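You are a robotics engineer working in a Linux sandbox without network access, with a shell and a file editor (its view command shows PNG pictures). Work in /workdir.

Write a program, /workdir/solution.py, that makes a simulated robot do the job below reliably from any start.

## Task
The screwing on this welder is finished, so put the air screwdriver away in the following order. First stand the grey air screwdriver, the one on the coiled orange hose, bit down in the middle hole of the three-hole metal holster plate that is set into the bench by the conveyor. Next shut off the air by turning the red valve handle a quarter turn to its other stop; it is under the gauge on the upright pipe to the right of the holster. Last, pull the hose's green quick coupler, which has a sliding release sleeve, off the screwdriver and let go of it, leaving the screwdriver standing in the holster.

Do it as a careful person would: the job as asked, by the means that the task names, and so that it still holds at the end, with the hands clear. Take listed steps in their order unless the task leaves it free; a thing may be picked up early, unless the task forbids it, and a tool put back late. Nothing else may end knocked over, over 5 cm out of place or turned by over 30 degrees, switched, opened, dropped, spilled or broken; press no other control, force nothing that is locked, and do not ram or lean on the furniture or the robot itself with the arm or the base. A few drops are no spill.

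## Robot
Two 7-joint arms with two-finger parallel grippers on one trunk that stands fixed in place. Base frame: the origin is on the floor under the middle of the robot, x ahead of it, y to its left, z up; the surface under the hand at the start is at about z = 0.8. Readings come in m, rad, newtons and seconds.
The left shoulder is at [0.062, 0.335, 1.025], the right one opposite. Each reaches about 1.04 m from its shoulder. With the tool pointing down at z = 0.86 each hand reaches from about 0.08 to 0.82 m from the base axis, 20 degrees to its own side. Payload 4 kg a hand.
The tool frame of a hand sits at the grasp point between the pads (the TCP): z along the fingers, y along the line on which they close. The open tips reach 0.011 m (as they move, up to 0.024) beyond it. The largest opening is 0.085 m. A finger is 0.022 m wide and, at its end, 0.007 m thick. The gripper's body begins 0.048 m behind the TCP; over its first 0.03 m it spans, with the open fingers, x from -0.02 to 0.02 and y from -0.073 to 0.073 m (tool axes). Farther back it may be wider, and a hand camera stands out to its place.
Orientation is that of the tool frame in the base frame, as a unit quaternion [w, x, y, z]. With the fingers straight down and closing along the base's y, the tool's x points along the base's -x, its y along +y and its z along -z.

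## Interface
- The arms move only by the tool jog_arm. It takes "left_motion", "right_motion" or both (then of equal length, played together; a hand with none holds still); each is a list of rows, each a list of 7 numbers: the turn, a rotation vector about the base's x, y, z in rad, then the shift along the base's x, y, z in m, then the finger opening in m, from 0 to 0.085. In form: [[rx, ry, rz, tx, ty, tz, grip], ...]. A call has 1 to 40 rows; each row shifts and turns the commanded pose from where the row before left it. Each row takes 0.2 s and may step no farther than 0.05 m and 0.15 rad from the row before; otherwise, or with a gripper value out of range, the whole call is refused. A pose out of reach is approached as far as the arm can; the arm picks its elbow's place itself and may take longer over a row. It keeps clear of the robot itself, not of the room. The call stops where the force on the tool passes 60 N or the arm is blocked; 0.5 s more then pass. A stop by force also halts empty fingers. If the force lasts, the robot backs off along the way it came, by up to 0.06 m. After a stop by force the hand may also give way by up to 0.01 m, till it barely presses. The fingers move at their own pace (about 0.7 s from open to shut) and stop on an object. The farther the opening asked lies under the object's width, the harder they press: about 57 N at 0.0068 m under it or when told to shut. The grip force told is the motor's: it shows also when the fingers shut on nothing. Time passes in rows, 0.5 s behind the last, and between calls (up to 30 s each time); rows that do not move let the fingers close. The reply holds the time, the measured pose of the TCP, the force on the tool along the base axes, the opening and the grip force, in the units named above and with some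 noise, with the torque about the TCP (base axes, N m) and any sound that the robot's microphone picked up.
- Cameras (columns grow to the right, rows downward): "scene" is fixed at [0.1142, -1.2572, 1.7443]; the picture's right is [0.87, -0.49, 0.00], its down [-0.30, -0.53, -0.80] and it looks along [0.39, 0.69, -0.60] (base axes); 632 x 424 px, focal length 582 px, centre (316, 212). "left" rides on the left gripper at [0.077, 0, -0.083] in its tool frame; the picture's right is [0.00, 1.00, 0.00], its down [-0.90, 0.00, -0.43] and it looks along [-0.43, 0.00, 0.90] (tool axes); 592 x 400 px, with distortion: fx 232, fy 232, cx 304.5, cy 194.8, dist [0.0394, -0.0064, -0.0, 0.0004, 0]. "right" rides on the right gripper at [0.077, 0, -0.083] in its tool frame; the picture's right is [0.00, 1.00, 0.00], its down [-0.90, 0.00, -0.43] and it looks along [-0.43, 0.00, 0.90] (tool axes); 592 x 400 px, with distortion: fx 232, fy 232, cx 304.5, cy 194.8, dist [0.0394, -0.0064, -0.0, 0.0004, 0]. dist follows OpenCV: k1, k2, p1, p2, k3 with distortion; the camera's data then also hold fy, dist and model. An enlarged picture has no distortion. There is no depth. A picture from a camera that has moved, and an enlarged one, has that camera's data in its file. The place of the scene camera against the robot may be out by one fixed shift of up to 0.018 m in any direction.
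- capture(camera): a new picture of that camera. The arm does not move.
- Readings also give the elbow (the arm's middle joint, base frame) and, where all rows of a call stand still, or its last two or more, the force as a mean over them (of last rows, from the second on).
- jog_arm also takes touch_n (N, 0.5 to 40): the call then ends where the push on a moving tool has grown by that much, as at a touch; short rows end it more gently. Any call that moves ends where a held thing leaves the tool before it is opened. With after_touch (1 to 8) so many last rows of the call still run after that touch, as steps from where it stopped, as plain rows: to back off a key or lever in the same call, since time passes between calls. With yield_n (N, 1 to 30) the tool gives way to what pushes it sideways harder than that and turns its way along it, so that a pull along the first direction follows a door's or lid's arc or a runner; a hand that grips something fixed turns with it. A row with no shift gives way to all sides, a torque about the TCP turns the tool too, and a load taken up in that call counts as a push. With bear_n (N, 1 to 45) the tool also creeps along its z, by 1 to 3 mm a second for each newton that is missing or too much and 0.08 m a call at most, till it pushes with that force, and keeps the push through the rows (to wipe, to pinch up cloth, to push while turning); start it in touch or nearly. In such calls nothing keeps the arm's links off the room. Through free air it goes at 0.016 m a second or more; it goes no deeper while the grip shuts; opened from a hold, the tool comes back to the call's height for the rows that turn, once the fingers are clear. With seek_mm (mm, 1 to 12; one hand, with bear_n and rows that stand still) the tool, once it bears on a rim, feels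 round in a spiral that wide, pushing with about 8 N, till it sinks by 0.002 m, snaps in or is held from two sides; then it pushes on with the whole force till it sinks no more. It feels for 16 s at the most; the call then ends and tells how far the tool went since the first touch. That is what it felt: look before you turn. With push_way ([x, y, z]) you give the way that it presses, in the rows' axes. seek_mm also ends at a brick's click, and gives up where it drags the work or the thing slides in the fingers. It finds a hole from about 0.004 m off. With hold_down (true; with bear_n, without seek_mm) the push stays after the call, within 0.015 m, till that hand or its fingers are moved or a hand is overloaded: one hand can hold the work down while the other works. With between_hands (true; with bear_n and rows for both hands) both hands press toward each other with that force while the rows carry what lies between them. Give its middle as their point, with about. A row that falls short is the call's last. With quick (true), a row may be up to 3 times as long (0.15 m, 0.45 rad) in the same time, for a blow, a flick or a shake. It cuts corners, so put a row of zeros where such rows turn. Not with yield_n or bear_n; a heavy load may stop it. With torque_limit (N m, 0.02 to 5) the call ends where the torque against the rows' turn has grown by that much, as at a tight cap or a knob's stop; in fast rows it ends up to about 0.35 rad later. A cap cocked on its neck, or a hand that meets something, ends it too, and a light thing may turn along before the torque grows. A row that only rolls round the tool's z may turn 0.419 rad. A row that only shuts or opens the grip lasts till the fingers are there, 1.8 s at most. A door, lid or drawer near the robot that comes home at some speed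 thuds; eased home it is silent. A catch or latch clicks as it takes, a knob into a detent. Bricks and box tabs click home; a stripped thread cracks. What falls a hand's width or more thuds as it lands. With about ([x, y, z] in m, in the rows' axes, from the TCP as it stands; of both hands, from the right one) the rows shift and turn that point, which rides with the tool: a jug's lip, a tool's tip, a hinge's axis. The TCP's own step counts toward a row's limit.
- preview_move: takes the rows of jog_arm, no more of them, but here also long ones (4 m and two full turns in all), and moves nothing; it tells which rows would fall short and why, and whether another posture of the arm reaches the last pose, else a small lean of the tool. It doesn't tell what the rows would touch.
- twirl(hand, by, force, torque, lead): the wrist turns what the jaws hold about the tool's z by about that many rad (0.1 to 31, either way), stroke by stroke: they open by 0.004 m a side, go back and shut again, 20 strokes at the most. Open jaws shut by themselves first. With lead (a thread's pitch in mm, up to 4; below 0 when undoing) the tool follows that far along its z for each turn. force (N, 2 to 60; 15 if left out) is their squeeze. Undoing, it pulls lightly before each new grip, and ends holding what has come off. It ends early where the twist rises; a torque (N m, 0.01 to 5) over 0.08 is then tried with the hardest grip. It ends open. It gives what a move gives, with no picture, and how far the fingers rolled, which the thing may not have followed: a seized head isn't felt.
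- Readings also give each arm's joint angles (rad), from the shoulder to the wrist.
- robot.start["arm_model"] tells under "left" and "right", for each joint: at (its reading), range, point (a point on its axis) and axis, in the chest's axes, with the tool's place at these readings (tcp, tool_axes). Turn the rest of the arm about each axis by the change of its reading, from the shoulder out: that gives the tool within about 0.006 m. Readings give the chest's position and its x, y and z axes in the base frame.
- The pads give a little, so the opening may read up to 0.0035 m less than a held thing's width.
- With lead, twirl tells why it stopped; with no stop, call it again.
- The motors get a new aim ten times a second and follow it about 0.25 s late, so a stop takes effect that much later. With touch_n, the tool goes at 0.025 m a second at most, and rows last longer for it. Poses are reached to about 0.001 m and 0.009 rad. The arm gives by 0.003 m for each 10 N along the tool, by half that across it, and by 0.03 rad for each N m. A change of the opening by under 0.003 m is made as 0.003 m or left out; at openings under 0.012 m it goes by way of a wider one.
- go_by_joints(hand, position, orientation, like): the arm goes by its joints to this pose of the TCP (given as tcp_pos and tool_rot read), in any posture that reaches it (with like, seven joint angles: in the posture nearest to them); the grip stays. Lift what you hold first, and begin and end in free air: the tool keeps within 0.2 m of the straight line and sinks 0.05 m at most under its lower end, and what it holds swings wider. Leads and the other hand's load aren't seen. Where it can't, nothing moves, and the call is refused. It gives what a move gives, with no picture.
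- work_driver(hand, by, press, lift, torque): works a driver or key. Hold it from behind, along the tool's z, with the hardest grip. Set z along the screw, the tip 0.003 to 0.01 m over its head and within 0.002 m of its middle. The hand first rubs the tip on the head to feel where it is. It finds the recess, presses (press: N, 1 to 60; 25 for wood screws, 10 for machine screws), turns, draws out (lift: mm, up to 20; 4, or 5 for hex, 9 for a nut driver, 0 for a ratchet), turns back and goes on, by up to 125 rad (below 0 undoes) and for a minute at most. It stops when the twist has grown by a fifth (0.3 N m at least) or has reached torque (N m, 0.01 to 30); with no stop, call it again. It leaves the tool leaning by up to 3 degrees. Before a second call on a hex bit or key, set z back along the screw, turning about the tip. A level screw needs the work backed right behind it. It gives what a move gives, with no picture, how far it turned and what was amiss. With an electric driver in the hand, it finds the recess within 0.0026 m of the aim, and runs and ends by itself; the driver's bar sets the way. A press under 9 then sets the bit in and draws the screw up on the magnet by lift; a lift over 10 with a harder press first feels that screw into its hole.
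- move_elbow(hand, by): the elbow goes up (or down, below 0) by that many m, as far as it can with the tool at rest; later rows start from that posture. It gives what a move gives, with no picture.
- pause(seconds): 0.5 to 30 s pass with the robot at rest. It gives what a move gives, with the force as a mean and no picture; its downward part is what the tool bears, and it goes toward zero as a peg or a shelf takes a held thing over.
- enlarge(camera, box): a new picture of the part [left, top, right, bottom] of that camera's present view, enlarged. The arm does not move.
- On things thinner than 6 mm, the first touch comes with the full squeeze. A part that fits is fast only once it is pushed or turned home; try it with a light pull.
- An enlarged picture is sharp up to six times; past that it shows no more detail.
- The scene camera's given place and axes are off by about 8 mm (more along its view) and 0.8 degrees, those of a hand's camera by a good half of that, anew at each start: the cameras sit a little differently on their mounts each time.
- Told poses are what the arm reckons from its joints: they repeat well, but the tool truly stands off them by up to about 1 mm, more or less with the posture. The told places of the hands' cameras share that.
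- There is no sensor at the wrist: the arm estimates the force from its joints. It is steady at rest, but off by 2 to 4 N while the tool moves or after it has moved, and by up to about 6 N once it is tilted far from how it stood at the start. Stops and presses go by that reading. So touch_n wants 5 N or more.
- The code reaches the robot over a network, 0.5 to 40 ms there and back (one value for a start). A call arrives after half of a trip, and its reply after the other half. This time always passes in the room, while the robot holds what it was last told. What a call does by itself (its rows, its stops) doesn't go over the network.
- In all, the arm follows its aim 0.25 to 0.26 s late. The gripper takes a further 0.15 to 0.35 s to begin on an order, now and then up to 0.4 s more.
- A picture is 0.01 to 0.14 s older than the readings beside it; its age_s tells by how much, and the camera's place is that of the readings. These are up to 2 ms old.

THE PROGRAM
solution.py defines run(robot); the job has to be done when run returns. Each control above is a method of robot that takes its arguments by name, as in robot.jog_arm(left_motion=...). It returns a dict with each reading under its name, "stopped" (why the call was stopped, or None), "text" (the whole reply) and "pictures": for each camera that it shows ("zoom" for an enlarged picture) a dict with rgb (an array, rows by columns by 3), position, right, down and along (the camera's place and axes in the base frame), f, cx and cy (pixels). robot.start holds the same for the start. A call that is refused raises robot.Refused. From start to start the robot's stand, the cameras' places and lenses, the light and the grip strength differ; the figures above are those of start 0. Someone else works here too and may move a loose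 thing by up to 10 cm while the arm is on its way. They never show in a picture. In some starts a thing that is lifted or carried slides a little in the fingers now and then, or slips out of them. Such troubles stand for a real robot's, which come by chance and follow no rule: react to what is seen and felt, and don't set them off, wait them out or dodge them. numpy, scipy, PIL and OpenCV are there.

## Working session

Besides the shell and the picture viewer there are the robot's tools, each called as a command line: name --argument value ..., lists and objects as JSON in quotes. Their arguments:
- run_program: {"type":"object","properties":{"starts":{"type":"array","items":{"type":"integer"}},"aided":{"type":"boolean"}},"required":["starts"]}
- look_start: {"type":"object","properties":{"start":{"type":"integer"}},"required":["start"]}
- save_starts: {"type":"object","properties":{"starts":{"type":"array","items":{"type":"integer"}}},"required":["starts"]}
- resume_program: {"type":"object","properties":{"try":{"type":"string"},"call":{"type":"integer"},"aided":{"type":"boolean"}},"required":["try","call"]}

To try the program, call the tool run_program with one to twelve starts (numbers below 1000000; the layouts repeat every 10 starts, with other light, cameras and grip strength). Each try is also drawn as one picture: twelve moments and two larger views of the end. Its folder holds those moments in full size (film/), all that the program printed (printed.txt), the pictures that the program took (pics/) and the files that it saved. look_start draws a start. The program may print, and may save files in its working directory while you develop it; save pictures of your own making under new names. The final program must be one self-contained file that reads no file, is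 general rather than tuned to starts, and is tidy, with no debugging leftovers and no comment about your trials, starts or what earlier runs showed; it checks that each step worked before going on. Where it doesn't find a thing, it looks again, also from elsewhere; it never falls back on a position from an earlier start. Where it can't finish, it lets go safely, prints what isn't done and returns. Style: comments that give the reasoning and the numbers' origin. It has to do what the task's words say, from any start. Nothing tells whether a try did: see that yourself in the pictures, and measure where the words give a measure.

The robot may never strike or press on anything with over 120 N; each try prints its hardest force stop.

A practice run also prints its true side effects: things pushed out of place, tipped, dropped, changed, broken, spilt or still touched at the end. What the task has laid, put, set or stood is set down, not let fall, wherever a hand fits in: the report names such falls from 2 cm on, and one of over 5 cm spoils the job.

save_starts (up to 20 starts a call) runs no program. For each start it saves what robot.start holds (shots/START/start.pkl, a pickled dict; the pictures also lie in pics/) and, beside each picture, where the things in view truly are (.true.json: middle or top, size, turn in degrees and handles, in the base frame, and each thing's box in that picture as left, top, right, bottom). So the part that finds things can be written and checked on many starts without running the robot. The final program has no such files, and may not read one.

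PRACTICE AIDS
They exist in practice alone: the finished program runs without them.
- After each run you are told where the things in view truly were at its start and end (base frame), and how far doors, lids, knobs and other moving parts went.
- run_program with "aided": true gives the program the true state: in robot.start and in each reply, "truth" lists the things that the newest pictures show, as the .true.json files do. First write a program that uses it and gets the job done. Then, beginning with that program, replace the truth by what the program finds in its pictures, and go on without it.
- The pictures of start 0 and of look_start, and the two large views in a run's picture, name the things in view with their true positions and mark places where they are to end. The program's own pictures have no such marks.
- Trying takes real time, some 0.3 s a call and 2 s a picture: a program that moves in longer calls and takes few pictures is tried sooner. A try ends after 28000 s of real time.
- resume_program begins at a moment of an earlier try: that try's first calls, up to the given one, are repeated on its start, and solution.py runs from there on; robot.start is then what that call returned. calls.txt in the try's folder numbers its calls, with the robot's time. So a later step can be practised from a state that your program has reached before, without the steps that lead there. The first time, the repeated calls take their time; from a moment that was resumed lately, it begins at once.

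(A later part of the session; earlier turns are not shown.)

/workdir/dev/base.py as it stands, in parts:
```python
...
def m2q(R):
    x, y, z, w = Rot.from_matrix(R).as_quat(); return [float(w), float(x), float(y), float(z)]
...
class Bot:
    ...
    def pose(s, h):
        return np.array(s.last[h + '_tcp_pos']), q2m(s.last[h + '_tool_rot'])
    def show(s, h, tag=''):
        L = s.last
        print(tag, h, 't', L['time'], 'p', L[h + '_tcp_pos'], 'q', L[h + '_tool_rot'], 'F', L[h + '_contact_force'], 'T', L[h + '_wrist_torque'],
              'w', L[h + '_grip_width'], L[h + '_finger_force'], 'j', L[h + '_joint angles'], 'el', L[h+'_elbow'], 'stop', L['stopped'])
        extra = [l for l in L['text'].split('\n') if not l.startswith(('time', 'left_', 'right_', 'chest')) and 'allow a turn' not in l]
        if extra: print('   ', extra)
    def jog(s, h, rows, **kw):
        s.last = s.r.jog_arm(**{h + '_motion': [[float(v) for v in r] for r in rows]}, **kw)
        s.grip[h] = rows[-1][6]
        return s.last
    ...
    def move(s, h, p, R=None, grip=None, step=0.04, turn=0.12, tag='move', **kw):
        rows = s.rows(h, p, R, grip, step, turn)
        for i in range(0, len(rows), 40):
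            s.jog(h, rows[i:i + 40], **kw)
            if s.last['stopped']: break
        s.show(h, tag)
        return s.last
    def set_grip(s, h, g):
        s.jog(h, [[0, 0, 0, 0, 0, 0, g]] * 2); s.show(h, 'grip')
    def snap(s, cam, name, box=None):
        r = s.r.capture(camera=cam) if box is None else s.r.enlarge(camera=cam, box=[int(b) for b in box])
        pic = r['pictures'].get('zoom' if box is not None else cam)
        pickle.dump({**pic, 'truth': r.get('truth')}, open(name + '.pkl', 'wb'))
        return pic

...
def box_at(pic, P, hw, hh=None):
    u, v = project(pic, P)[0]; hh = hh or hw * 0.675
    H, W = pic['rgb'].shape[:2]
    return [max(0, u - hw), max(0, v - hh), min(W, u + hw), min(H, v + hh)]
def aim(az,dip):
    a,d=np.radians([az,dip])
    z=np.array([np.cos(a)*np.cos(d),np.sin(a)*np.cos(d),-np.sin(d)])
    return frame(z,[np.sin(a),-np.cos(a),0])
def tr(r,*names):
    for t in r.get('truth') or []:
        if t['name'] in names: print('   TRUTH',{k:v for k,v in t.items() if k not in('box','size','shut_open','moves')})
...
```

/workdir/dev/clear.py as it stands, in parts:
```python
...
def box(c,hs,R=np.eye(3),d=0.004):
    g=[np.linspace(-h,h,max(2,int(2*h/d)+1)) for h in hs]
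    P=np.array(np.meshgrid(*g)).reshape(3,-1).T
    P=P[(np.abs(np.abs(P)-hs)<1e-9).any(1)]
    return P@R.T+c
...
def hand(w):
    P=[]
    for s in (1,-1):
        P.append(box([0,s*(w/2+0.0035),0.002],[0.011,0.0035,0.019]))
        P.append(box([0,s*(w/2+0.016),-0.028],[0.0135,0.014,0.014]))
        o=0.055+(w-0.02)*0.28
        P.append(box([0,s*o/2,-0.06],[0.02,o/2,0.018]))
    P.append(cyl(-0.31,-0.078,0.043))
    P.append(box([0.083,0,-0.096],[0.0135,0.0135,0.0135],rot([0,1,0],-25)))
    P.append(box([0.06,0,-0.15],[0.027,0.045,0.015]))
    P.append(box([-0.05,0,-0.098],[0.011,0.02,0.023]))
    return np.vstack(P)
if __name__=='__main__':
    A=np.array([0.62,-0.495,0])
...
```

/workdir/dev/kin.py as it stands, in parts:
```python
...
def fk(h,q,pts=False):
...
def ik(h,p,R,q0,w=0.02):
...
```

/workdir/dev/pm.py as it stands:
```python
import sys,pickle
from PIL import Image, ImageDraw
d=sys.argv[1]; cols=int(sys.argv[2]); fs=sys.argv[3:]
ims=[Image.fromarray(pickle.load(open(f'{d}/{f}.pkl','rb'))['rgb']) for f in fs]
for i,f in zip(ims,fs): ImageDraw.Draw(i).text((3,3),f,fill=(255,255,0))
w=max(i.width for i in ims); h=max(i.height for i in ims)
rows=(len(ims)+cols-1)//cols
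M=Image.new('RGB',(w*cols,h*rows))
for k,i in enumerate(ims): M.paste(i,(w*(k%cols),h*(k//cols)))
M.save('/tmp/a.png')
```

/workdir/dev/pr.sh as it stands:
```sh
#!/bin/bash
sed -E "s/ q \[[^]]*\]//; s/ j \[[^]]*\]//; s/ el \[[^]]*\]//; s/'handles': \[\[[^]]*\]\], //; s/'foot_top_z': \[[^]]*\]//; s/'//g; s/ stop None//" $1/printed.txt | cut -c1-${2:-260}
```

View /tmp/a.png

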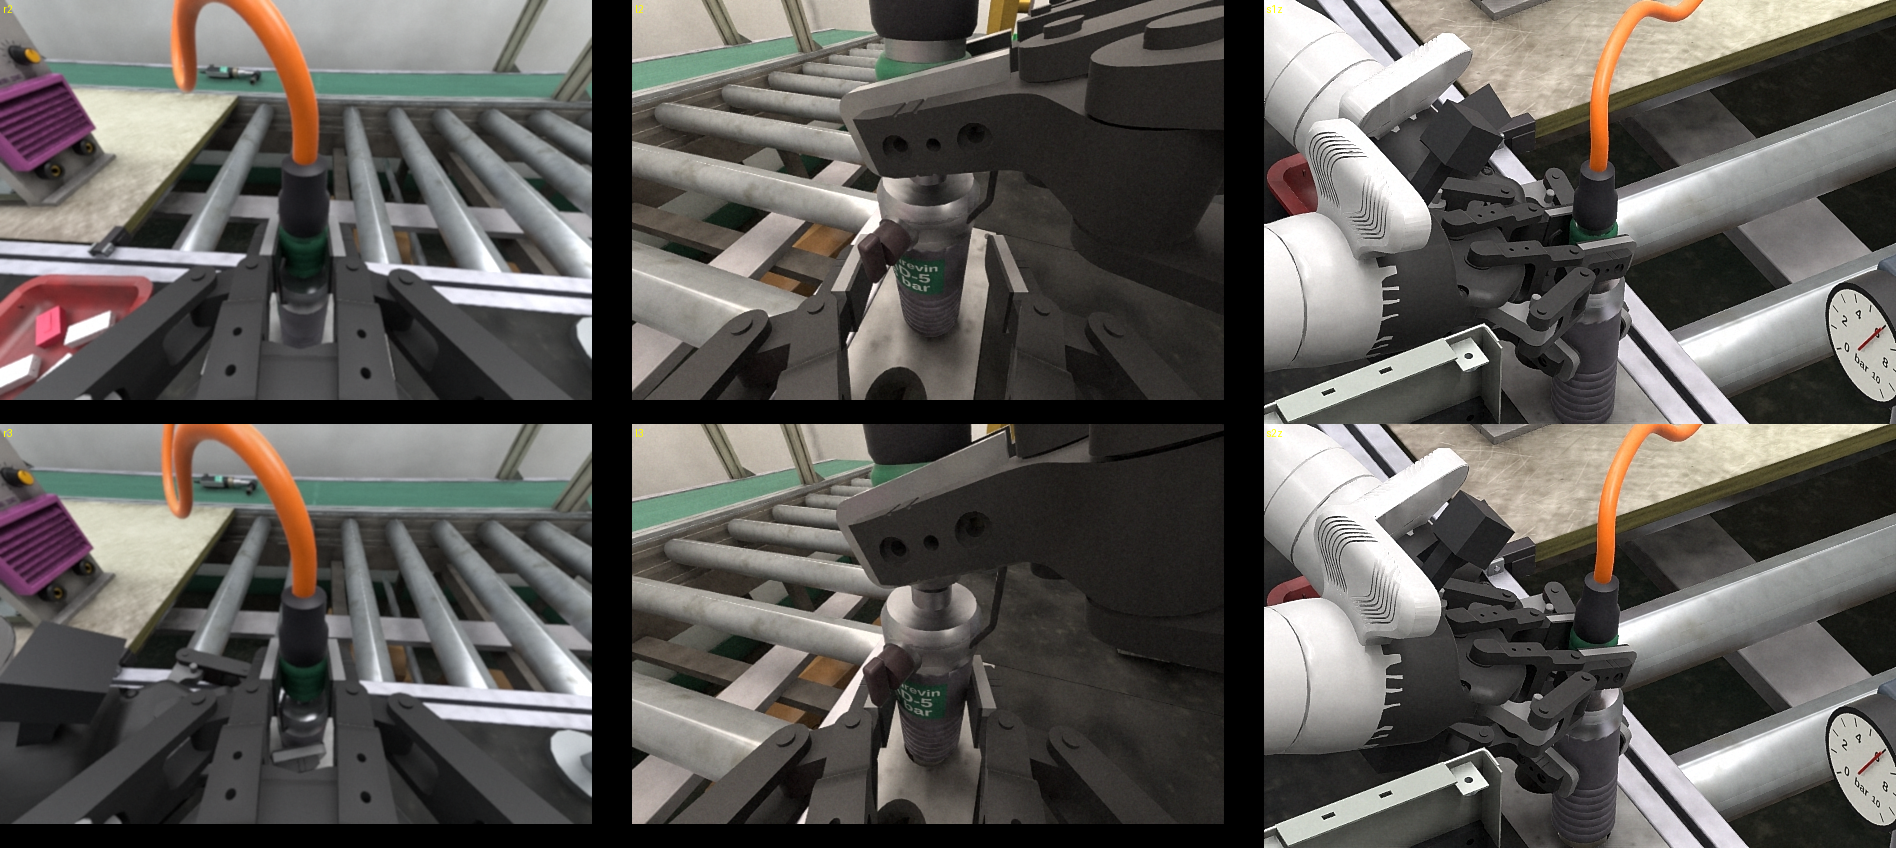

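```bash
cd /workdir; python3 - <<'EOF'
import re
s=open('dev/clear.py').read()
s=s.replace("""        P.append(box([0,s*(w/2+0.016),-0.028],[0.0135,0.014,0.014]))
        o=0.055+(w-0.02)*0.28
        P.append(box([0,s*o/2,-0.06],[0.02,o/2,0.018]))""","""        P.append(box([0,s*(w/2+0.016),-0.024],[0.0135,0.016,0.010]))
        o=0.062+w*0.13
        for k in np.linspace(0,1,8):
            P.append(box([0,s*((w/2+0.026)*(1-k)+k*(o-0.006)),-0.027-0.042*k],[0.0135,0.006,0.006]))
        P.append(box([0,s*0.018,-0.06],[0.02,0.018,0.018]))
        P.append(box([0,s*o/2,-0.078],[0.01,o/2-0.004,0.008]))""")
s=s[:s.index("if __name__")]
s+='''
def torque(h,q,F):
    t,R,P=fk(h,q,True); J=np.array([(fk(h,q+1e-5*e)[0]-t)/1e-5 for e in np.eye(7)])
    return J@F
if __name__=='__main__':
    A=np.array([0.62,-0.495,0])
    ch=box([0.428,-0.615,0.91],[0.063,0.021,0.111],d=0.006); T=cKDTree(ch)
    for la,ld,lz in [(-73,15,0.853),(-73,13,0.86),(-65,15,0.853)]:
        RL=aim(la,ld); L=hand(0.036)@RL.T+A+[0,0,lz]-0.011*RL[:,2]; TL=cKDTree(L)
        print('left',la,ld,lz,'low %.3f'%L[:,2].min())
        for ra in (-10,3,10,20,30):
            out=[]
            for rd in (15,35,45,55,60):
                R=aim(ra,rd); P=hand(0.025)@R.T+A+[0,0,0.925]-0.013*R[:,2]
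                out.append('%2d: %.3f/%.3f ch %.3f'%(rd,TL.query(P)[0].min(),TL.query(P+[0,0,0.025])[0].min(),T.query(P)[0].min()))
            print('    right',ra,' | '.join(out))
    print(torque('right',np.array([-0.508,0.67,0.155,2.299,0.742,-1.162,-0.204]),np.array([-8.4,0,19.6])))
    print(torque('right',np.array([-0.276,0.759,-0.117,1.491,1.454,1.251,-2.189]),np.array([3,-20,14])))
    for dy in (0,0.1):
      for rd in (35,45,55):
        R=aim(10,rd)
        for q0 in ([-0.6,0.5,0,2.0,0.5,-0.7,0],[0,0.6,0.5,2.0,1.5,-0.7,-1],[-0.9,0.7,-0.7,2.0,0,-0.7,1],[-0.3,0.5,0,2,1.5,0.5,-1.5]):
            q=ik('right',A+[0,dy,0.925]-0.013*R[:,2],R,np.array(q0))
            print(dy,rd,q[0].round(2),q[3].round(2),'tau/N',torque('right',q[0],np.array([0,0,1.])).round(3))
'''
open('dev/clear.py','w').write(s)
EOF
python3 dev/clear.py
```

```text
left -73 15 0.853 low 0.816
    right -10 15: 0.005/0.003 ch 0.059 | 35: 0.001/0.002 ch 0.062 | 45: 0.001/0.007 ch 0.067 | 55: 0.002/0.011 ch 0.073 | 60: 0.002/0.013 ch 0.077
    right 3 15: 0.018/0.013 ch 0.043 | 35: 0.007/0.013 ch 0.049 | 45: 0.007/0.014 ch 0.053 | 55: 0.007/0.013 ch 0.064 | 60: 0.007/0.014 ch 0.072
    right 10 15: 0.024/0.017 ch 0.011 | 35: 0.014/0.017 ch 0.030 | 45: 0.011/0.017 ch 0.040 | 55: 0.011/0.017 ch 0.055 | 60: 0.011/0.017 ch 0.060
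    right 20 15: 0.029/0.024 ch 0.001 | 35: 0.022/0.022 ch 0.005 | 45: 0.018/0.022 ch 0.021 | 55: 0.016/0.022 ch 0.041 | 60: 0.016/0.022 ch 0.046
    right 30 15: 0.034/0.032 ch 0.001 | 35: 0.027/0.029 ch 0.001 | 45: 0.024/0.027 ch 0.008 | 55: 0.021/0.026 ch 0.035 | 60: 0.020/0.026 ch 0.041
left -73 13 0.86 low 0.820
    right -10 15: 0.009/0.003 ch 0.059 | 35: 0.001/0.003 ch 0.062 | 45: 0.000/0.006 ch 0.067 | 55: 0.001/0.012 ch 0.073 | 60: 0.002/0.015 ch 0.077
    right 3 15: 0.022/0.016 ch 0.043 | 35: 0.010/0.015 ch 0.049 | 45: 0.008/0.016 ch 0.053 | 55: 0.008/0.017 ch 0.064 | 60: 0.008/0.017 ch 0.072
    right 10 15: 0.027/0.020 ch 0.011 | 35: 0.017/0.020 ch 0.030 | 45: 0.013/0.020 ch 0.040 | 55: 0.012/0.020 ch 0.055 | 60: 0.012/0.020 ch 0.060
    right 20 15: 0.028/0.026 ch 0.001 | 35: 0.026/0.024 ch 0.005 | 45: 0.021/0.024 ch 0.021 | 55: 0.018/0.024 ch 0.041 | 60: 0.017/0.024 ch 0.046
    right 30 15: 0.030/0.034 ch 0.001 | 35: 0.033/0.030 ch 0.001 | 45: 0.029/0.028 ch 0.008 | 55: 0.025/0.027 ch 0.035 | 60: 0.022/0.027 ch 0.041
left -65 15 0.853 low 0.816
    right -10 15: 0.001/0.001 ch 0.059 | 35: 0.001/0.001 ch 0.062 | 45: 0.000/0.006 ch 0.067 | 55: 0.001/0.011 ch 0.073 | 60: 0.001/0.013 ch 0.077
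    right 3 15: 0.010/0.006 ch 0.043 | 35: 0.001/0.007 ch 0.049 | 45: 0.001/0.009 ch 0.053 | 55: 0.001/0.012 ch 0.064 | 60: 0.002/0.013 ch 0.072
    right 10 15: 0.017/0.013 ch 0.011 | 35: 0.007/0.013 ch 0.030 | 45: 0.006/0.013 ch 0.040 | 55: 0.006/0.013 ch 0.055 | 60: 0.007/0.014 ch 0.060
    right 20 15: 0.025/0.018 ch 0.001 | 35: 0.016/0.017 ch 0.005 | 45: 0.013/0.018 ch 0.021 | 55: 0.012/0.018 ch 0.041 | 60: 0.012/0.018 ch 0.046
    right 30 15: 0.030/0.025 ch 0.001 | 35: 0.023/0.023 ch 0.001 | 45: 0.020/0.023 ch 0.008 | 55: 0.017/0.023 ch 0.035 | 60: 0.016/0.023 ch 0.041
[ -1.4264 -10.4311  -0.3338  -2.723   -0.7871  -4.7967  -0.0012]
[-9.2282 -8.5435  8.9818 -6.5596  5.3751  2.8458 -0.0017]
0 35 [-0.72  0.55 -0.14  2.1   1.18 -0.61 -0.53] [ 0.22 -0.48  1.38] tau/N [ 0.    -0.523 -0.13  -0.331 -0.073 -0.219 -0.   ]
0 35 [-0.21  0.59  0.57  2.12  1.22 -0.96 -0.73] [ 0.29 -0.38  1.37] tau/N [ 0.    -0.572  0.022 -0.304 -0.138 -0.189 -0.   ]
0 35 [-1.3   0.83 -1.04  2.08  0.   -0.18  0.89] [ 0.14 -0.63  1.31] tau/N [-0.    -0.31  -0.367 -0.286  0.034 -0.159 -0.   ]
0 35 [-0.62  0.54 -0.01  2.1   1.2  -0.67 -0.58] [ 0.23 -0.46  1.39] tau/N [ 0.    -0.544 -0.101 -0.33  -0.086 -0.212 -0.   ]
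0 45 [-0.42  0.48  0.17  1.98  1.61 -0.57 -1.08] [ 0.24 -0.42  1.4 ] tau/N [ 0.    -0.571 -0.04  -0.357 -0.104 -0.102 -0.   ]
0 45 [-0.14  0.53  0.58  1.99  1.54 -0.76 -1.09] [ 0.27 -0.37  1.39] tau/N [-0.    -0.569  0.039 -0.337 -0.134 -0.102 -0.   ]
0 45 [-1.13  0.66 -0.85  1.96 -0.15  0.08  0.87] [ 0.16 -0.56  1.36] tau/N [ 0.    -0.386 -0.269 -0.347 -0.013 -0.141 -0.   ]
0 45 [-0.66  0.49 -0.16  1.97  1.69 -0.42 -1.11] [ 0.21 -0.46  1.4 ] tau/N [ 0.    -0.537 -0.104 -0.364 -0.08  -0.097 -0.   ]
0 55 [-0.03  0.53  0.65  1.84  1.92 -0.75 -1.52] [ 0.28 -0.34  1.39] tau/N [ 0.    -0.558  0.069 -0.346 -0.12  -0.008 -0.   ]
0 55 [ 0.02  0.55  0.74  1.84  1.88 -0.79 -1.5 ] [ 0.28 -0.33  1.38] tau/N [ 0.    -0.549  0.088 -0.339 -0.126 -0.012 -0.   ]
0 55 [-0.89  0.56 -0.6   1.81 -0.12  0.34  0.73] [ 0.19 -0.5   1.38] tau/N [ 0.    -0.477 -0.178 -0.372 -0.04  -0.132 -0.   ]
0 55 [-0.36  0.47  0.18  1.83  2.17 -0.55 -1.69] [ 0.24 -0.4   1.4 ] tau/N [ 0.    -0.576 -0.022 -0.37  -0.091  0.022 -0.   ]
0.1 35 [-0.54  0.5  -0.24  2.24  0.67 -0.55 -0.19] [ 0.23 -0.44  1.4 ] tau/N [ 0.    -0.505 -0.114 -0.346 -0.026 -0.249 -0.   ]
0.1 35 [ 0.11  0.53  0.62  2.27  0.96 -0.87 -0.65] [ 0.28 -0.31  1.39] tau/N [ 0.    -0.54   0.057 -0.321 -0.117 -0.202 -0.   ]
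0.1 35 [-1.02  0.71 -0.95  2.23 -0.11 -0.42  0.77] [ 0.19 -0.57  1.35] tau/N [ 0.    -0.343 -0.292 -0.314  0.071 -0.182 -0.   ]
0.1 35 [-0.21  0.48  0.2   2.25  0.86 -0.7  -0.46] [ 0.25 -0.38  1.4 ] tau/N [ 0.    -0.552 -0.027 -0.34  -0.072 -0.227 -0.   ]
0.1 45 [-0.76  0.5  -0.61  2.09  0.59 -0.11 -0.12] [ 0.2  -0.47  1.4 ] tau/N [ 0.    -0.446 -0.164 -0.373 -0.003 -0.217 -0.   ]
0.1 45 [ 0.09  0.44  0.52  2.12  1.34 -0.57 -1.03] [ 0.24 -0.32  1.4 ] tau/N [ 0.    -0.543  0.044 -0.361 -0.101 -0.112 -0.   ]
0.1 45 [-0.86  0.54 -0.76  2.09 -0.27 -0.09  0.76] [ 0.19 -0.5   1.39] tau/N [-0.    -0.411 -0.199 -0.367  0.014 -0.158 -0.   ]
0.1 45 [-0.33  0.42 -0.03  2.11  1.27 -0.34 -0.89] [ 0.22 -0.39  1.41] tau/N [ 0.    -0.543 -0.051 -0.376 -0.056 -0.138 -0.   ]
0.1 55 [-0.71  0.5  -0.64  1.93  0.28  0.23  0.14] [ 0.2  -0.46  1.4 ] tau/N [ 0.    -0.461 -0.154 -0.379 -0.006 -0.176 -0.   ]
0.1 55 [ 0.27  0.47  0.72  1.96  1.87 -0.6  -1.63] [ 0.25 -0.28  1.4 ] tau/N [-0.    -0.515  0.091 -0.36  -0.1    0.01  -0.   ]
0.1 55 [-0.59  0.46 -0.45  1.93 -0.16  0.23  0.55] [ 0.21 -0.44  1.4 ] tau/N [ 0.    -0.497 -0.116 -0.384 -0.021 -0.151 -0.   ]
0.1 55 [-0.11  0.41  0.2   1.95  2.14 -0.39 -1.84] [ 0.23 -0.35  1.41] tau/N [ 0.    -0.557 -0.002 -0.381 -0.065  0.046 -0.   ]
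```

```bash
cd /workdir; cat dev/base.py > solution.py; cat >> solution.py <<'EOF'

def run(robot):
    b = Bot(robot)
    h = 'right'
    S = np.array([0.622, -0.496, 0.925])
    b.move(h, [0.56, -0.60, 1.14], aim(-80, 30))
    R = aim(15, 50); z = R[:, 2]
    b.move(h, [0.54, -0.50, 1.15], aim(-40, 45), grip=0.062)
    b.last = robot.go_by_joints(hand=h, position=[0.53, -0.52, 1.12], orientation=m2q(R), like=[-0.4, 0.2, 0.17, 1.95, 1.8, -0.57, -1.3]); b.show(h)
    b.move(h, S - 0.07 * z + [-0.02, 0, -0.01], R)
    b.snap(h, 'r1')
    b.move(h, S - 0.014 * z, R, step=0.02)
    b.snap(h, 'r1b')
    b.set_grip(h, 0.0)
    tr(robot.capture(camera='scene'), 'air screwdriver')
    b.snap(h, 'r2')
    L = 'left'; RL = aim(-73, 15); zl = RL[:, 2]; G = np.array([0.621, -0.495, 0.853])
    b.last = robot.go_by_joints(hand=L, position=[0.53, -0.2, 1.05], orientation=m2q(aim(-70, 20)), like=[0.5, 0.9, -0.5, 1.5, 0, 0.3, 0.5]); b.show(L)
    b.move(L, G - 0.10 * zl, RL, grip=0.056)
    b.move(L, G - 0.011 * zl, RL, step=0.02, touch_n=10)
    b.snap(L, 'l2')
    b.set_grip(L, 0.0)
    p = b.snap('scene', 's1'); b.snap('scene', 's1z', box_at(p, S, 80))
    b.jog(L, [[0, 0, 0, 0, 0, -0.008, 0.0], [0] * 7, [0] * 7]); b.show(L)
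    for i in range(10):
        b.jog(h, [[0, 0, 0, 0, 0, 0.004, 0.0], [0] * 7, [0] * 7]); b.show(h); b.show(L)
        tr(robot.capture(camera='scene'), 'air screwdriver', 'coupler sleeve', 'green quick coupler')
    b.snap(h, 'r3'); b.snap(L, 'l3')
    p = b.snap('scene', 's2'); b.snap('scene', 's2z', box_at(p, S, 80))
EOF
```

```text
(no output)
```

resume_program --try "005_start0" --call 66 --aided true

```text
start 0: the program ran to its end; ended at 125 s after 42 calls; force stops 0; side effects: driver is still touched; coupler sleeve is still touched; picture: runs/008_start0/film.png
truly, at the start (base frame, m): air screwdriver middle [0.74, -0.181, 0.819], turned 23.0 degrees; red air valve middle [0.586, -0.703, 0.94], turned to 90.0 degrees (shut 0.0, open 90.0); green quick coupler middle [0.787, -0.28, 0.818], turned 23.0 degrees; first spare panel lamp wire connector middle [0.26, -0.588, 1.009], turned -117.0 degrees; first spare panel arc force wire connector middle [0.277, -0.635, 1.054], turned -136.0 degrees; first spare panel lamp twisted wires middle [0.257, -0.622, 1.002]; hex bolt middle [0.545, 0.345, 0.808], turned -109.0 degrees; brass nut middle [0.54, 0.33, 0.807], turned -80.0 degrees; first spare panel arc force twisted wires middle [0.265, -0.65, 1.018]; brass nut middle [0.569, 0.353, 0.807], turned 172.0 degrees; hex bolt middle [0.56, 0.325, 0.808], turned -74.0 degrees; red bolt tray middle [0.569, 0.338, 0.811], turned -91.0 degrees; hex bolt middle [0.58, 0.346, 0.808], turned 155.0 degrees; hex bolt middle [0.595, 0.335, 0.808], turned 149.0 degrees; first spare panel current twisted wires middle [0.231, -0.666, 1.015]; spare black air screwdriver middle [0.634, 0.476, 0.821], turned 0.0 degrees
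truly, at the end (base frame, m): air screwdriver middle [0.618, -0.495, 0.835], turned 85.0 degrees; driver holster top [0.62, -0.495, 0.755], turned -90.0 degrees; red air valve middle [0.586, -0.75, 0.987], turned to -0.0 degrees (shut 0.0, open 90.0); green quick coupler middle [0.617, -0.497, 0.984], turned 84.0 degrees; coupler sleeve middle [0.617, -0.497, 0.966], slid to -0.0 (shut 0.0, open 0.004); driver direction switch middle [0.625, -0.469, 0.891], turned to 0.0 degrees (shut 0.0, open 90.0); connector housing middle [0.578, -0.32, 0.808], turned -25.0 degrees; red connector tray middle [0.595, -0.302, 0.811], turned -88.0 degrees; connector housing middle [0.612, -0.286, 0.808], turned 44.0 degrees; connector housing middle [0.578, -0.286, 0.808], turned -56.0 degrees; bare chassis breaker toggle middle [0.435, -0.601, 0.838], turned to -25.0 degrees (shut -25.0, open 25.0); bare chassis fan rotor middle [0.434, -0.626, 0.923], turned to -0.0 degrees (shut 0.0, open 360.0); right pallet stop middle [0.708, -0.267, 0.8], turned to -0.0 degrees (shut 0.0, open 175.0); bare chassis middle [0.428, -0.76, 0.91], turned -90.0 degrees; gauge needle middle [0.587, -0.754, 1.092], turned to 0.0 degrees (shut 0.0, open 163.0); conveyor roller 18 middle [0.967, -0.465, 0.757], turned to 0.0 degrees (shut 0.0, open 360.0)
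truly, parts that move: red air valve turns from 0 (shut) to 90 (open) degrees: 90 at the start, -0 to 90 on the way, -0 at the end; gauge needle turns from 0 (shut) to 163 (open) degrees: 0 at the start, 0 to 0 on the way, 0 at the end; bare chassis fan rotor turns from 0 (shut) to 360 (open) degrees: -0 at the start, -0 to -0 on the way, -0 at the end; coupler sleeve slides from 0 (shut) to 4 (open) mm: -0 at the start, -0 to 4 on the way, -0 at the end; driver direction switch turns from 0 (shut) to 90 (open) degrees: 0 at the start, 0 to 0 on the way, 0 at the end; bare chassis breaker toggle turns from -25 (shut) to 25 (open) degrees: -25 at the start, -25 to -25 on the way, -25 at the end; first spare panel arc force knob turns from -135 (shut) to 135 (open) degrees: 0 at the start, 0 to 0 on the way, 0 at the end; right pallet stop turns from 0 (shut) to 175 (open) degrees: -0 at the start, -0 to -0 on the way, -0 at the end
4, 0.338] F [1.1, -0.9, -3.4] T [0.06, -0.25, -0.06] w 0.0244 57.0 j [-0.26, 0.457, 0.401, 1.827, 1.976, -0.74, -1.442] el [0.24, -0.384, 1.401] stop None
    ['heard: pop']
 left t 122.4 p [0.6198, -0.4845, 0.8537] q [0.362, 0.637, -0.471, 0.491] F [0.6, -1.0, 5.0] T [0.87, -0.19, 0.25] w 0.0356 56.3 j [0.663, 1.733, -1.632, 0.454, 0.888, 0.204, 0.838] el [0.3948, 0.0832, 0.9628] stop None
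    ['heard: pop']
   TRUTH {'name': 'air screwdriver', 'centre': [0.618, -0.495, 0.835], 'yaw': 85.0, 'tilt': 0, 'foot_top_z': [0.734, 0.936]}
   TRUTH {'name': 'green quick coupler', 'centre': [0.617, -0.498, 0.975], 'yaw': 84.0, 'tilt': 2, 'foot_top_z': [0.942, 1.008]}
   TRUTH {'name': 'coupler sleeve', 'centre': [0.617, -0.498, 0.957], 'handles': [[0.617, -0.498, 0.957]], 'axis': [-0.03, -0.01, 1.0], 'now': -0.0}
 right t 123.5 p [0.6134, -0.4983, 0.9724] q [-0.042, 0.932, 0.125, 0.338] F [-0.4, -2.2, -3.8] T [0.16, -0.38, -0.1] w 0.0244 56.3 j [-0.257, 0.449, 0.407, 1.82, 1.991, -0.745, -1.461] el [0.237, -0.382, 1.403] stop None
 left t 123.5 p [0.6199, -0.4846, 0.8537] q [0.362, 0.637, -0.471, 0.491] F [0.2, 0.0, 5.2] T [0.89, -0.17, 0.12] w 0.0356 56.9 j [0.665, 1.731, -1.63, 0.454, 0.888, 0.204, 0.836] el [0.3952, 0.0831, 0.964] stop None
   TRUTH {'name': 'air screwdriver', 'centre': [0.618, -0.495, 0.835], 'yaw': 85.0, 'tilt': 0, 'foot_top_z': [0.734, 0.936]}
   TRUTH {'name': 'green quick coupler', 'centre': [0.617, -0.498, 0.98], 'yaw': 84.0, 'tilt': 2, 'foot_top_z': [0.947, 1.013]}
   TRUTH {'name': 'coupler sleeve', 'centre': [0.617, -0.497, 0.962], 'handles': [[0.617, -0.497, 0.962]], 'axis': [-0.03, -0.01, 1.0], 'now': -0.0}
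 right t 124.6 p [0.6131, -0.4981, 0.9764] q [-0.042, 0.932, 0.125, 0.338] F [0.1, -2.5, -1.8] T [0.19, -0.13, -0.01] w 0.0244 56.7 j [-0.251, 0.443, 0.41, 1.815, 2.004, -0.752, -1.475] el [0.235, -0.3809, 1.4042] stop None
 left t 124.6 p [0.6199, -0.4846, 0.8537] q [0.362, 0.637, -0.471, 0.491] F [0.1, 0.0, 5.3] T [0.91, -0.3, 0.15] w 0.0356 57.3 j [0.665, 1.733, -1.632, 0.454, 0.888, 0.204, 0.838] el [0.395, 0.083, 0.9629] stop None
   TRUTH {'name': 'air screwdriver', 'centre': [0.618, -0.495, 0.835], 'yaw': 85.0, 'tilt': 0, 'foot_top_z': [0.734, 0.936]}
   TRUTH {'name': 'green quick coupler', 'centre': [0.617, -0.497, 0.984], 'yaw': 84.0, 'tilt': 2, 'foot_top_z': [0.951, 1.017]}
   TRUTH {'name': 'coupler sleeve', 'centre': [0.617, -0.497, 0.966], 'handles': [[0.617, -0.497, 0.966]], 'axis': [-0.03, -0.01, 1.0], 'now': -0.0}
```

```bash
cd /workdir; dev/pr.sh runs/008_start0 400| grep -v 'green quick' | sed -n '5,50p' | cut -c1-150; python3 dev/pm.py runs/008_start0 3 r1b l2 s1z r3 l3 s2z
```

```text
move right t 95.8 p [0.6143, -0.4976, 0.9362] F [1.2, -1.9, -2.1] T [0.03, 0.01, 0.13] w 0.0624 0.1
grip right t 97.5 p [0.6138, -0.4977, 0.9374] F [0.9, -0.9, 3.1] T [0.21, -0.12, 0.08] w 0.0244 56.9
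   TRUTH {name: air screwdriver, centre: [0.617, -0.495, 0.835], yaw: 84.0, tilt: 3, }
 left t 103.9 p [0.5298, -0.2, 1.0501] F [-1.7, -1.5, 0.5] T [0.58, -0.17, 0.17] w 0.0852 0.2
move left t 105.9 p [0.5928, -0.4022, 0.8786] F [-1.3, -0.7, -0.1] T [0.47, -0.26, 0.08] w 0.0564 0.0
move left t 110.0 p [0.6181, -0.4843, 0.8549] F [-2.1, 0.2, -0.1] T [0.34, -0.14, 0.28] w 0.0564 0.1
grip left t 112.2 p [0.618, -0.4845, 0.855] F [-1.0, 0.4, 0.0] T [0.52, -0.56, 0.32] w 0.0364 56.7
 left t 113.3 p [0.6182, -0.4855, 0.855] F [-4.0, 3.3, 6.4] T [0.77, -0.55, 0.38] w 0.0364 57.1
 right t 114.5 p [0.6142, -0.4983, 0.9374] F [4.1, 0.9, -4.2] T [-0.22, -0.21, -0.56] w 0.0244 56.6
 left t 114.5 p [0.6182, -0.4858, 0.855] F [-3.7, 1.5, 4.7] T [0.71, -0.58, 0.6] w 0.036 57.1
   TRUTH {name: air screwdriver, centre: [0.617, -0.496, 0.835], yaw: 84.0, tilt: 2, }
   TRUTH {name: coupler sleeve, centre: [0.618, -0.497, 0.927], axis: [-0.03, -0.01, 1.0], now: 0.0}
 right t 115.6 p [0.6141, -0.4986, 0.9382] F [4.9, -2.0, -8.4] T [0.12, -0.46, -0.22] w 0.0244 56.4
 left t 115.6 p [0.6182, -0.4859, 0.855] F [-3.1, 1.4, 4.9] T [0.63, -0.58, 0.33] w 0.036 57.2
   TRUTH {name: air screwdriver, centre: [0.617, -0.496, 0.835], yaw: 84.0, tilt: 2, }
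   TRUTH {name: coupler sleeve, centre: [0.618, -0.498, 0.928], axis: [-0.03, -0.01, 1.0], now: 0.001}
 right t 116.7 p [0.6136, -0.4985, 0.9403] F [5.7, -0.5, -9.0] T [0.14, 0.01, -0.23] w 0.0244 56.8
 left t 116.7 p [0.6179, -0.486, 0.855] F [-2.6, 0.4, 4.9] T [0.66, -0.8, 0.35] w 0.036 57.2
   TRUTH {name: air screwdriver, centre: [0.617, -0.496, 0.835], yaw: 84.0, tilt: 2, }
   TRUTH {name: coupler sleeve, centre: [0.618, -0.497, 0.929], axis: [-0.03, -0.01, 1.0], now: 0.0027}
 right t 117.8 p [0.6136, -0.498, 0.9424] F [5.5, 1.1, -13.4] T [-0.07, -0.22, -0.51] w 0.0244 56.2
 left t 117.8 p [0.6179, -0.4857, 0.8557] F [-4.0, 1.8, 5.5] T [0.7, -0.76, 0.48] w 0.036 57.7
   TRUTH {name: air screwdriver, centre: [0.617, -0.496, 0.836], yaw: 85.0, tilt: 2, }
   TRUTH {name: coupler sleeve, centre: [0.618, -0.497, 0.931], axis: [-0.02, -0.01, 1.0], now: 0.004}
 right t 118.9 p [0.6135, -0.4979, 0.9443] F [6.4, -0.4, -15.9] T [0.01, -0.25, -0.38] w 0.0244 56.6
 left t 118.9 p [0.6177, -0.4856, 0.8579] F [-5.8, 3.7, 7.1] T [0.62, -0.8, 0.43] w 0.036 56.9
   TRUTH {name: air screwdriver, centre: [0.617, -0.496, 0.838], yaw: 85.0, tilt: 2, }
   TRUTH {name: coupler sleeve, centre: [0.617, -0.497, 0.934], axis: [-0.02, -0.01, 1.0], now: 0.004}
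 right t 120.0 p [0.6132, -0.4977, 0.9472] F [7.7, -1.4, -19.7] T [0.03, -0.4, -0.37] w 0.0244 56.9
 left t 120.0 p [0.6175, -0.4857, 0.8603] F [-6.8, 6.0, 9.2] T [0.66, -0.75, 0.38] w 0.036 56.5
   TRUTH {name: air screwdriver, centre: [0.617, -0.496, 0.841], yaw: 85.0, tilt: 2, }
   TRUTH {name: coupler sleeve, centre: [0.617, -0.497, 0.936], axis: [-0.02, -0.01, 1.0], now: 0.004}
 right t 121.1 p [0.6133, -0.4982, 0.9494] F [9.1, -1.3, -20.2] T [-0.14, -0.13, -0.41] w 0.0244 56.9
 left t 121.1 p [0.6174, -0.4859, 0.8626] F [-7.7, 7.0, 11.8] T [0.62, -0.84, 0.14] w 0.036 56.9
   TRUTH {name: air screwdriver, centre: [0.616, -0.496, 0.843], yaw: 85.0, tilt: 2, }
   TRUTH {name: coupler sleeve, centre: [0.617, -0.497, 0.939], axis: [-0.02, -0.01, 1.0], now: 0.004}
 right t 122.4 p [0.6133, -0.4983, 0.9675] F [1.1, -0.9, -3.4] T [0.06, -0.25, -0.06] w 0.0244 57.0
    [heard: pop]
 left t 122.4 p [0.6198, -0.4845, 0.8537] F [0.6, -1.0, 5.0] T [0.87, -0.19, 0.25] w 0.0356 56.3
    [heard: pop]
   TRUTH {name: air screwdriver, centre: [0.618, -0.495, 0.835], yaw: 85.0, tilt: 0, }
   TRUTH {name: coupler sleeve, centre: [0.617, -0.498, 0.957], axis: [-0.03, -0.01, 1.0], now: -0.0}
 right t 123.5 p [0.6134, -0.4983, 0.9724] F [-0.4, -2.2, -3.8] T [0.16, -0.38, -0.1] w 0.0244 56.3
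 left t 123.5 p [0.6199, -0.4846, 0.8537] F [0.2, 0.0, 5.2] T [0.89, -0.17, 0.12] w 0.0356 56.9
   TRUTH {name: air screwdriver, centre: [0.618, -0.495, 0.835], yaw: 85.0, tilt: 0, }
   TRUTH {name: coupler sleeve, centre: [0.617, -0.497, 0.962], axis: [-0.03, -0.01, 1.0], now: -0.0}
```

View /tmp/a.png

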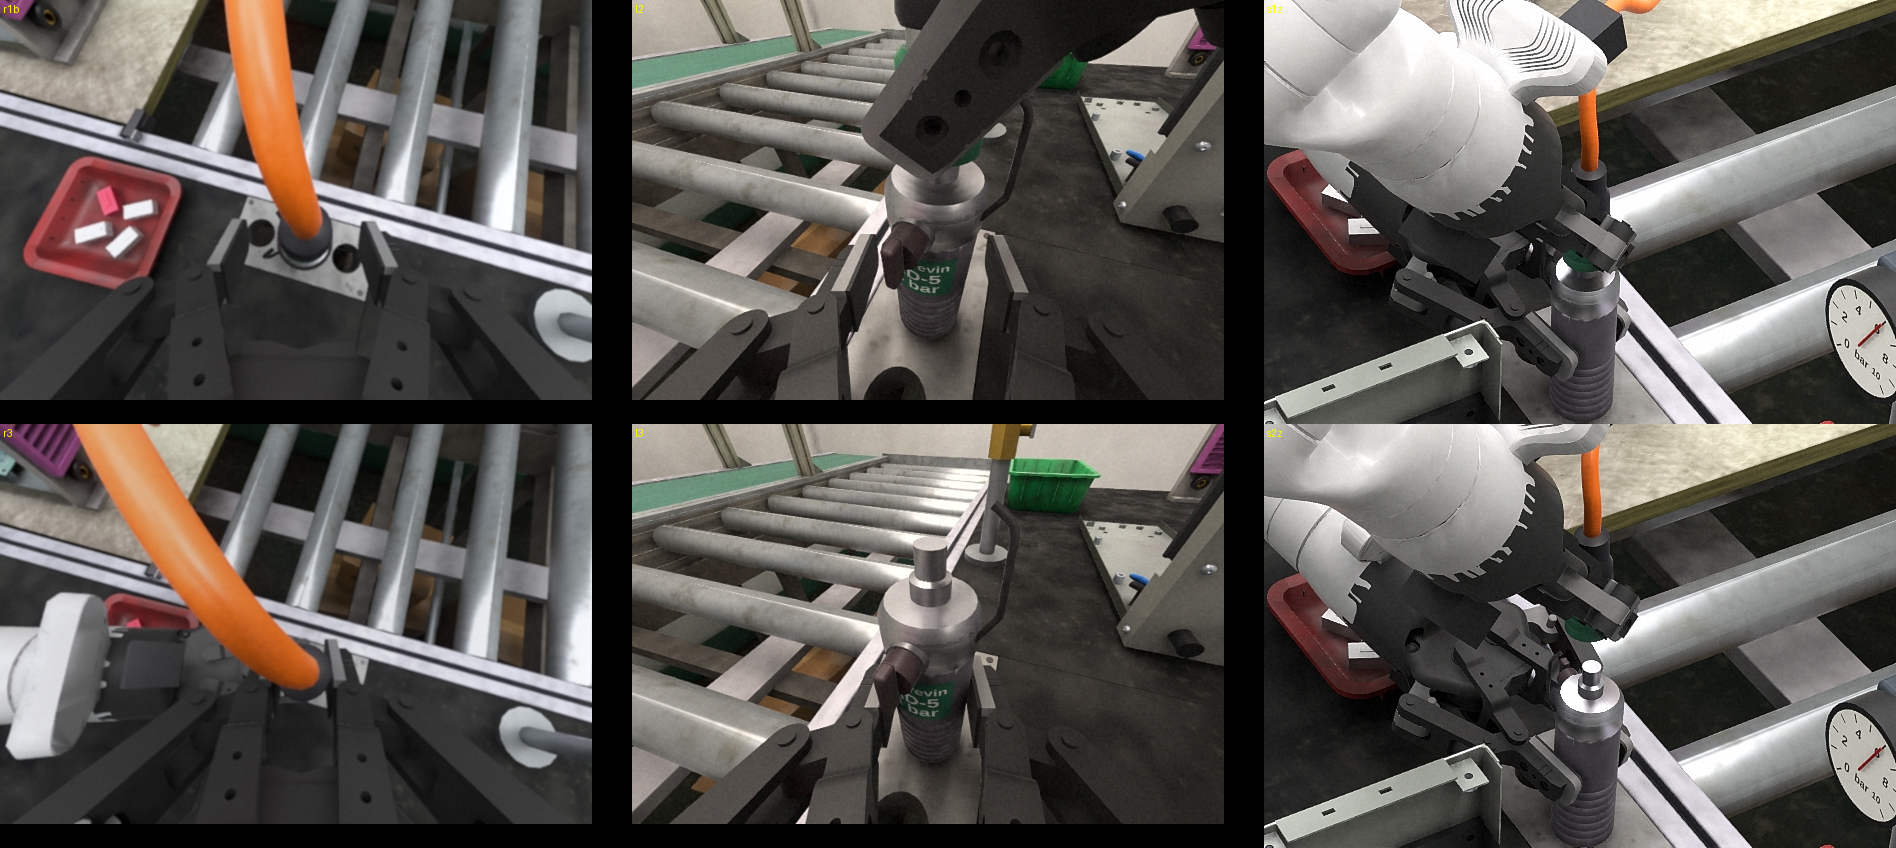

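```bash
cd /workdir; tail -1 runs/008_start0/calls.txt; cat dev/base.py > solution.py; cat >> solution.py <<'EOF'

def run(robot):
    b = Bot(robot)
    h = 'right'; L = 'left'
    b.grip[h] = 0
    RL = aim(-73, 15); zl = RL[:, 2]; G = np.array([0.621, -0.495, 0.853])
    b.jog(L, [[0, 0, 0, 0, 0, 0.006, 0.0], [0] * 7]); b.show(L)
    b.set_grip(L, 0.056)
    b.move(L, G - 0.12 * zl, RL)
    b.move(L, [0.53, -0.1, 1.0], aim(-50, 10))
    p, R = b.pose(h)
    b.move(h, [0.72, -0.47, 1.0], R)
    b.last = robot.pause(seconds=1); b.show(h)
    b.move(h, [0.82, -0.42, 0.95], aim(15, 40))
    b.last = robot.pause(seconds=1); b.show(h)
    b.snap('scene', 's1'); b.snap(L, 'l1')
    b.set_grip(h, 0.07)
    for i in range(6):
        r = robot.capture(camera='scene'); tr(r, 'green quick coupler')
        b.last = robot.pause(seconds=0.5 + i); b.show(h)
        if i == 1:
            b.move(h, [0.6, -0.45, 1.15])
    b.snap('scene', 's2'); b.snap(L, 'l2'); b.snap(h, 'r2')
EOF
```

```text
108 124.7 s enlarge
```

resume_program --try "008_start0" --call 108 --aided true

```text
start 0: the program ran to its end; ended at 164 s after 27 calls; force stops 0; side effects: air hose is still touched; picture: runs/009_start0/film.png
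truly, at the start (base frame, m): air screwdriver middle [0.74, -0.181, 0.819], turned 23.0 degrees; red air valve middle [0.586, -0.703, 0.94], turned to 90.0 degrees (shut 0.0, open 90.0); green quick coupler middle [0.787, -0.28, 0.818], turned 23.0 degrees; first spare panel lamp wire connector middle [0.26, -0.588, 1.009], turned -117.0 degrees; first spare panel arc force wire connector middle [0.277, -0.635, 1.054], turned -136.0 degrees; first spare panel lamp twisted wires middle [0.257, -0.622, 1.002]; hex bolt middle [0.545, 0.345, 0.808], turned -109.0 degrees; brass nut middle [0.54, 0.33, 0.807], turned -80.0 degrees; first spare panel arc force twisted wires middle [0.265, -0.65, 1.018]; brass nut middle [0.569, 0.353, 0.807], turned 172.0 degrees; hex bolt middle [0.56, 0.325, 0.808], turned -74.0 degrees; red bolt tray middle [0.569, 0.338, 0.811], turned -91.0 degrees; hex bolt middle [0.58, 0.346, 0.808], turned 155.0 degrees; hex bolt middle [0.595, 0.335, 0.808], turned 149.0 degrees; first spare panel current twisted wires middle [0.231, -0.666, 1.015]; spare black air screwdriver middle [0.634, 0.476, 0.821], turned 0.0 degrees
truly, at the end (base frame, m): air screwdriver middle [0.618, -0.495, 0.835], turned 85.0 degrees; red air valve middle [0.586, -0.75, 0.987], turned to -0.0 degrees (shut 0.0, open 90.0); green quick coupler middle [0.604, -0.452, 1.134], turned 41.0 degrees; coupler sleeve middle [0.595, -0.44, 1.123], slid to -0.0 (shut 0.0, open 0.004); driver direction switch middle [0.625, -0.469, 0.89], turned to 0.0 degrees (shut 0.0, open 90.0); current knob middle [0.787, -0.146, 0.96], turned to 0.0 degrees (shut -135.0, open 135.0); connector housing middle [0.578, -0.286, 0.808], turned -56.0 degrees; screw dish middle [0.687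, 0.014, 0.81], turned -90.0 degrees; connector housing middle [0.612, -0.286, 0.808], turned 44.0 degrees; red connector tray middle [0.595, -0.302, 0.811], turned -88.0 degrees; current twisted wires middle [0.82, -0.128, 1.015]; connector housing middle [0.578, -0.32, 0.808], turned -25.0 degrees; current wire connector middle [0.819, -0.164, 1.022], turned -105.0 degrees; connector housing middle [0.612, -0.32, 0.808], turned -60.0 degrees; gauge needle middle [0.587, -0.754, 1.092], turned to 0.0 degrees (shut 0.0, open 163.0); welder front panel middle [0.819, -0.124, 0.905], turned -86.0 degrees
truly, parts that move: red air valve turns from 0 (shut) to 90 (open) degrees: 90 at the start, -0 to 90 on the way, -0 at the end; gauge needle turns from 0 (shut) to 163 (open) degrees: 0 at the start, 0 to 0 on the way, 0 at the end; bare chassis fan rotor turns from 0 (shut) to 360 (open) degrees: -0 at the start, -0 to -0 on the way, -0 at the end; coupler sleeve slides from 0 (shut) to 4 (open) mm: -0 at the start, -0 to 4 on the way, -0 at the end; driver direction switch turns from 0 (shut) to 90 (open) degrees: 0 at the start, 0 to 0 on the way, 0 at the end; bare chassis breaker toggle turns from -25 (shut) to 25 (open) degrees: -25 at the start, -25 to -25 on the way, -25 at the end; first spare panel arc force knob turns from -135 (shut) to 135 (open) degrees: 0 at the start, 0 to 0 on the way, 0 at the end; right pallet stop turns from 0 (shut) to 175 (open) degrees: -0 at the start, -0 to -0 on the way, -0 at the end
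116, 0.419] F [0.0, 0.7, -0.5] T [-0.12, -0.25, -0.07] w 0.0709 0.1 j [-0.129, 0.78, 0.269, 1.405, 1.751, -0.579, -1.545] el [0.3537, -0.3739, 1.3232] stop None
   TRUTH {'name': 'green quick coupler', 'centre': [0.826, -0.424, 0.929], 'yaw': 80.0, 'tilt': 48, 'foot_top_z': [0.895, 0.963]}
 right t 142.0 p [0.8212, -0.4185, 0.9495] q [-0.058, 0.898, 0.117, 0.419] F [0.0, 0.6, -0.5] T [-0.12, -0.24, -0.06] w 0.0709 0.1 j [-0.129, 0.78, 0.269, 1.405, 1.751, -0.579, -1.545] el [0.3537, -0.3739, 1.3232] stop None
   TRUTH {'name': 'green quick coupler', 'centre': [0.827, -0.423, 0.929], 'yaw': 77.0, 'tilt': 49, 'foot_top_z': [0.896, 0.963]}
 right t 144.0 p [0.8212, -0.4185, 0.9495] q [-0.058, 0.898, 0.117, 0.419] F [-0.1, 0.7, -0.5] T [-0.12, -0.26, -0.06] w 0.0709 0.0 j [-0.129, 0.78, 0.269, 1.405, 1.751, -0.579, -1.545] el [0.3537, -0.3739, 1.3232] stop None
move right t 146.1 p [0.5989, -0.4498, 1.1507] q [-0.054, 0.898, 0.117, 0.421] F [0.6, -0.1, -3.7] T [-0.01, -0.32, -0.13] w 0.0709 0.0 j [-0.138, 0.136, 0.454, 1.745, 2.183, -0.843, -1.805] el [0.118, -0.344, 1.441] stop None
   TRUTH {'name': 'green quick coupler', 'centre': [0.603, -0.452, 1.134], 'yaw': 42.0, 'tilt': 55, 'foot_top_z': [1.105, 1.163]}
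 right t 149.1 p [0.5993, -0.4497, 1.1507] q [-0.054, 0.898, 0.117, 0.42] F [0.6, -1.5, -3.4] T [0.14, -0.3, 0.01] w 0.0709 0.1 j [-0.138, 0.138, 0.454, 1.742, 2.185, -0.846, -1.806] el [0.1192, -0.344, 1.441] stop None
   TRUTH {'name': 'green quick coupler', 'centre': [0.604, -0.452, 1.134], 'yaw': 41.0, 'tilt': 55, 'foot_top_z': [1.105, 1.163]}
 right t 153.2 p [0.5993, -0.4497, 1.1507] q [-0.054, 0.898, 0.117, 0.42] F [0.5, -1.5, -3.4] T [0.13, -0.31, 0.0] w 0.0709 0.1 j [-0.138, 0.138, 0.454, 1.742, 2.185, -0.846, -1.806] el [0.1192, -0.344, 1.441] stop None
   TRUTH {'name': 'green quick coupler', 'centre': [0.604, -0.452, 1.134], 'yaw': 41.0, 'tilt': 55, 'foot_top_z': [1.105, 1.163]}
 right t 158.2 p [0.5993, -0.4497, 1.1507] q [-0.054, 0.898, 0.117, 0.42] F [0.6, -1.4, -3.4] T [0.13, -0.31, -0.01] w 0.0709 0.0 j [-0.138, 0.138, 0.454, 1.742, 2.185, -0.846, -1.806] el [0.1192, -0.344, 1.441] stop None
   TRUTH {'name': 'green quick coupler', 'centre': [0.604, -0.452, 1.134], 'yaw': 41.0, 'tilt': 55, 'foot_top_z': [1.105, 1.163]}
 right t 164.2 p [0.5993, -0.4497, 1.1507] q [-0.054, 0.898, 0.117, 0.42] F [0.5, -1.5, -3.4] T [0.13, -0.31, 0.01] w 0.0709 0.1 j [-0.138, 0.138, 0.454, 1.742, 2.185, -0.846, -1.806] el [0.1192, -0.344, 1.441] stop None
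```

```bash
cd /workdir; dev/pr.sh runs/009_start0 200; python3 dev/pm.py runs/009_start0 3 s1 l1 s2 l2 r2
```

```text
 left t 125.6 p [0.6198, -0.4845, 0.8538] F [2.3, -3.2, -0.4] T [0.68, -0.27, 0.21] w 0.0356 56.4
grip left t 128.1 p [0.6199, -0.4846, 0.8536] F [-1.4, -0.8, 1.2] T [0.73, -0.18, 0.12] w 0.056 0.1
move left t 129.5 p [0.5857, -0.3843, 0.884] F [-1.1, -1.9, -0.4] T [0.4, -0.13, 0.1] w 0.056 0.1
move left t 132.4 p [0.5288, -0.1009, 1.0004] F [-0.1, 0.0, -0.1] T [0.19, -0.27, -0.03] w 0.056 0.0
move right t 134.2 p [0.72, -0.4717, 1.001] F [1.4, -0.3, -1.8] T [0.01, -0.05, -0.05] w 0.0244 56.9
 right t 135.7 p [0.72, -0.4715, 1.0005] F [1.4, -0.3, -1.8] T [0.01, -0.06, -0.04] w 0.0244 56.6
move right t 137.8 p [0.8212, -0.4181, 0.949] F [0.6, 0.6, -1.1] T [-0.12, -0.2, -0.02] w 0.0244 56.6
 right t 139.3 p [0.8212, -0.4185, 0.9495] F [0.4, 0.6, -1.2] T [-0.12, -0.22, -0.02] w 0.0244 56.6
grip right t 141.0 p [0.8212, -0.4185, 0.9494] F [0.0, 0.7, -0.5] T [-0.12, -0.25, -0.07] w 0.0709 0.1
   TRUTH {name: green quick coupler, centre: [0.826, -0.424, 0.929], yaw: 80.0, tilt: 48, }
 right t 142.0 p [0.8212, -0.4185, 0.9495] F [0.0, 0.6, -0.5] T [-0.12, -0.24, -0.06] w 0.0709 0.1
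   TRUTH {name: green quick coupler, centre: [0.827, -0.423, 0.929], yaw: 77.0, tilt: 49, }
 right t 144.0 p [0.8212, -0.4185, 0.9495] F [-0.1, 0.7, -0.5] T [-0.12, -0.26, -0.06] w 0.0709 0.0
move right t 146.1 p [0.5989, -0.4498, 1.1507] F [0.6, -0.1, -3.7] T [-0.01, -0.32, -0.13] w 0.0709 0.0
   TRUTH {name: green quick coupler, centre: [0.603, -0.452, 1.134], yaw: 42.0, tilt: 55, }
 right t 149.1 p [0.5993, -0.4497, 1.1507] F [0.6, -1.5, -3.4] T [0.14, -0.3, 0.01] w 0.0709 0.1
   TRUTH {name: green quick coupler, centre: [0.604, -0.452, 1.134], yaw: 41.0, tilt: 55, }
 right t 153.2 p [0.5993, -0.4497, 1.1507] F [0.5, -1.5, -3.4] T [0.13, -0.31, 0.0] w 0.0709 0.1
   TRUTH {name: green quick coupler, centre: [0.604, -0.452, 1.134], yaw: 41.0, tilt: 55, }
 right t 158.2 p [0.5993, -0.4497, 1.1507] F [0.6, -1.4, -3.4] T [0.13, -0.31, -0.01] w 0.0709 0.0
   TRUTH {name: green quick coupler, centre: [0.604, -0.452, 1.134], yaw: 41.0, tilt: 55, }
 right t 164.2 p [0.5993, -0.4497, 1.1507] F [0.5, -1.5, -3.4] T [0.13, -0.31, 0.01] w 0.0709 0.1
```

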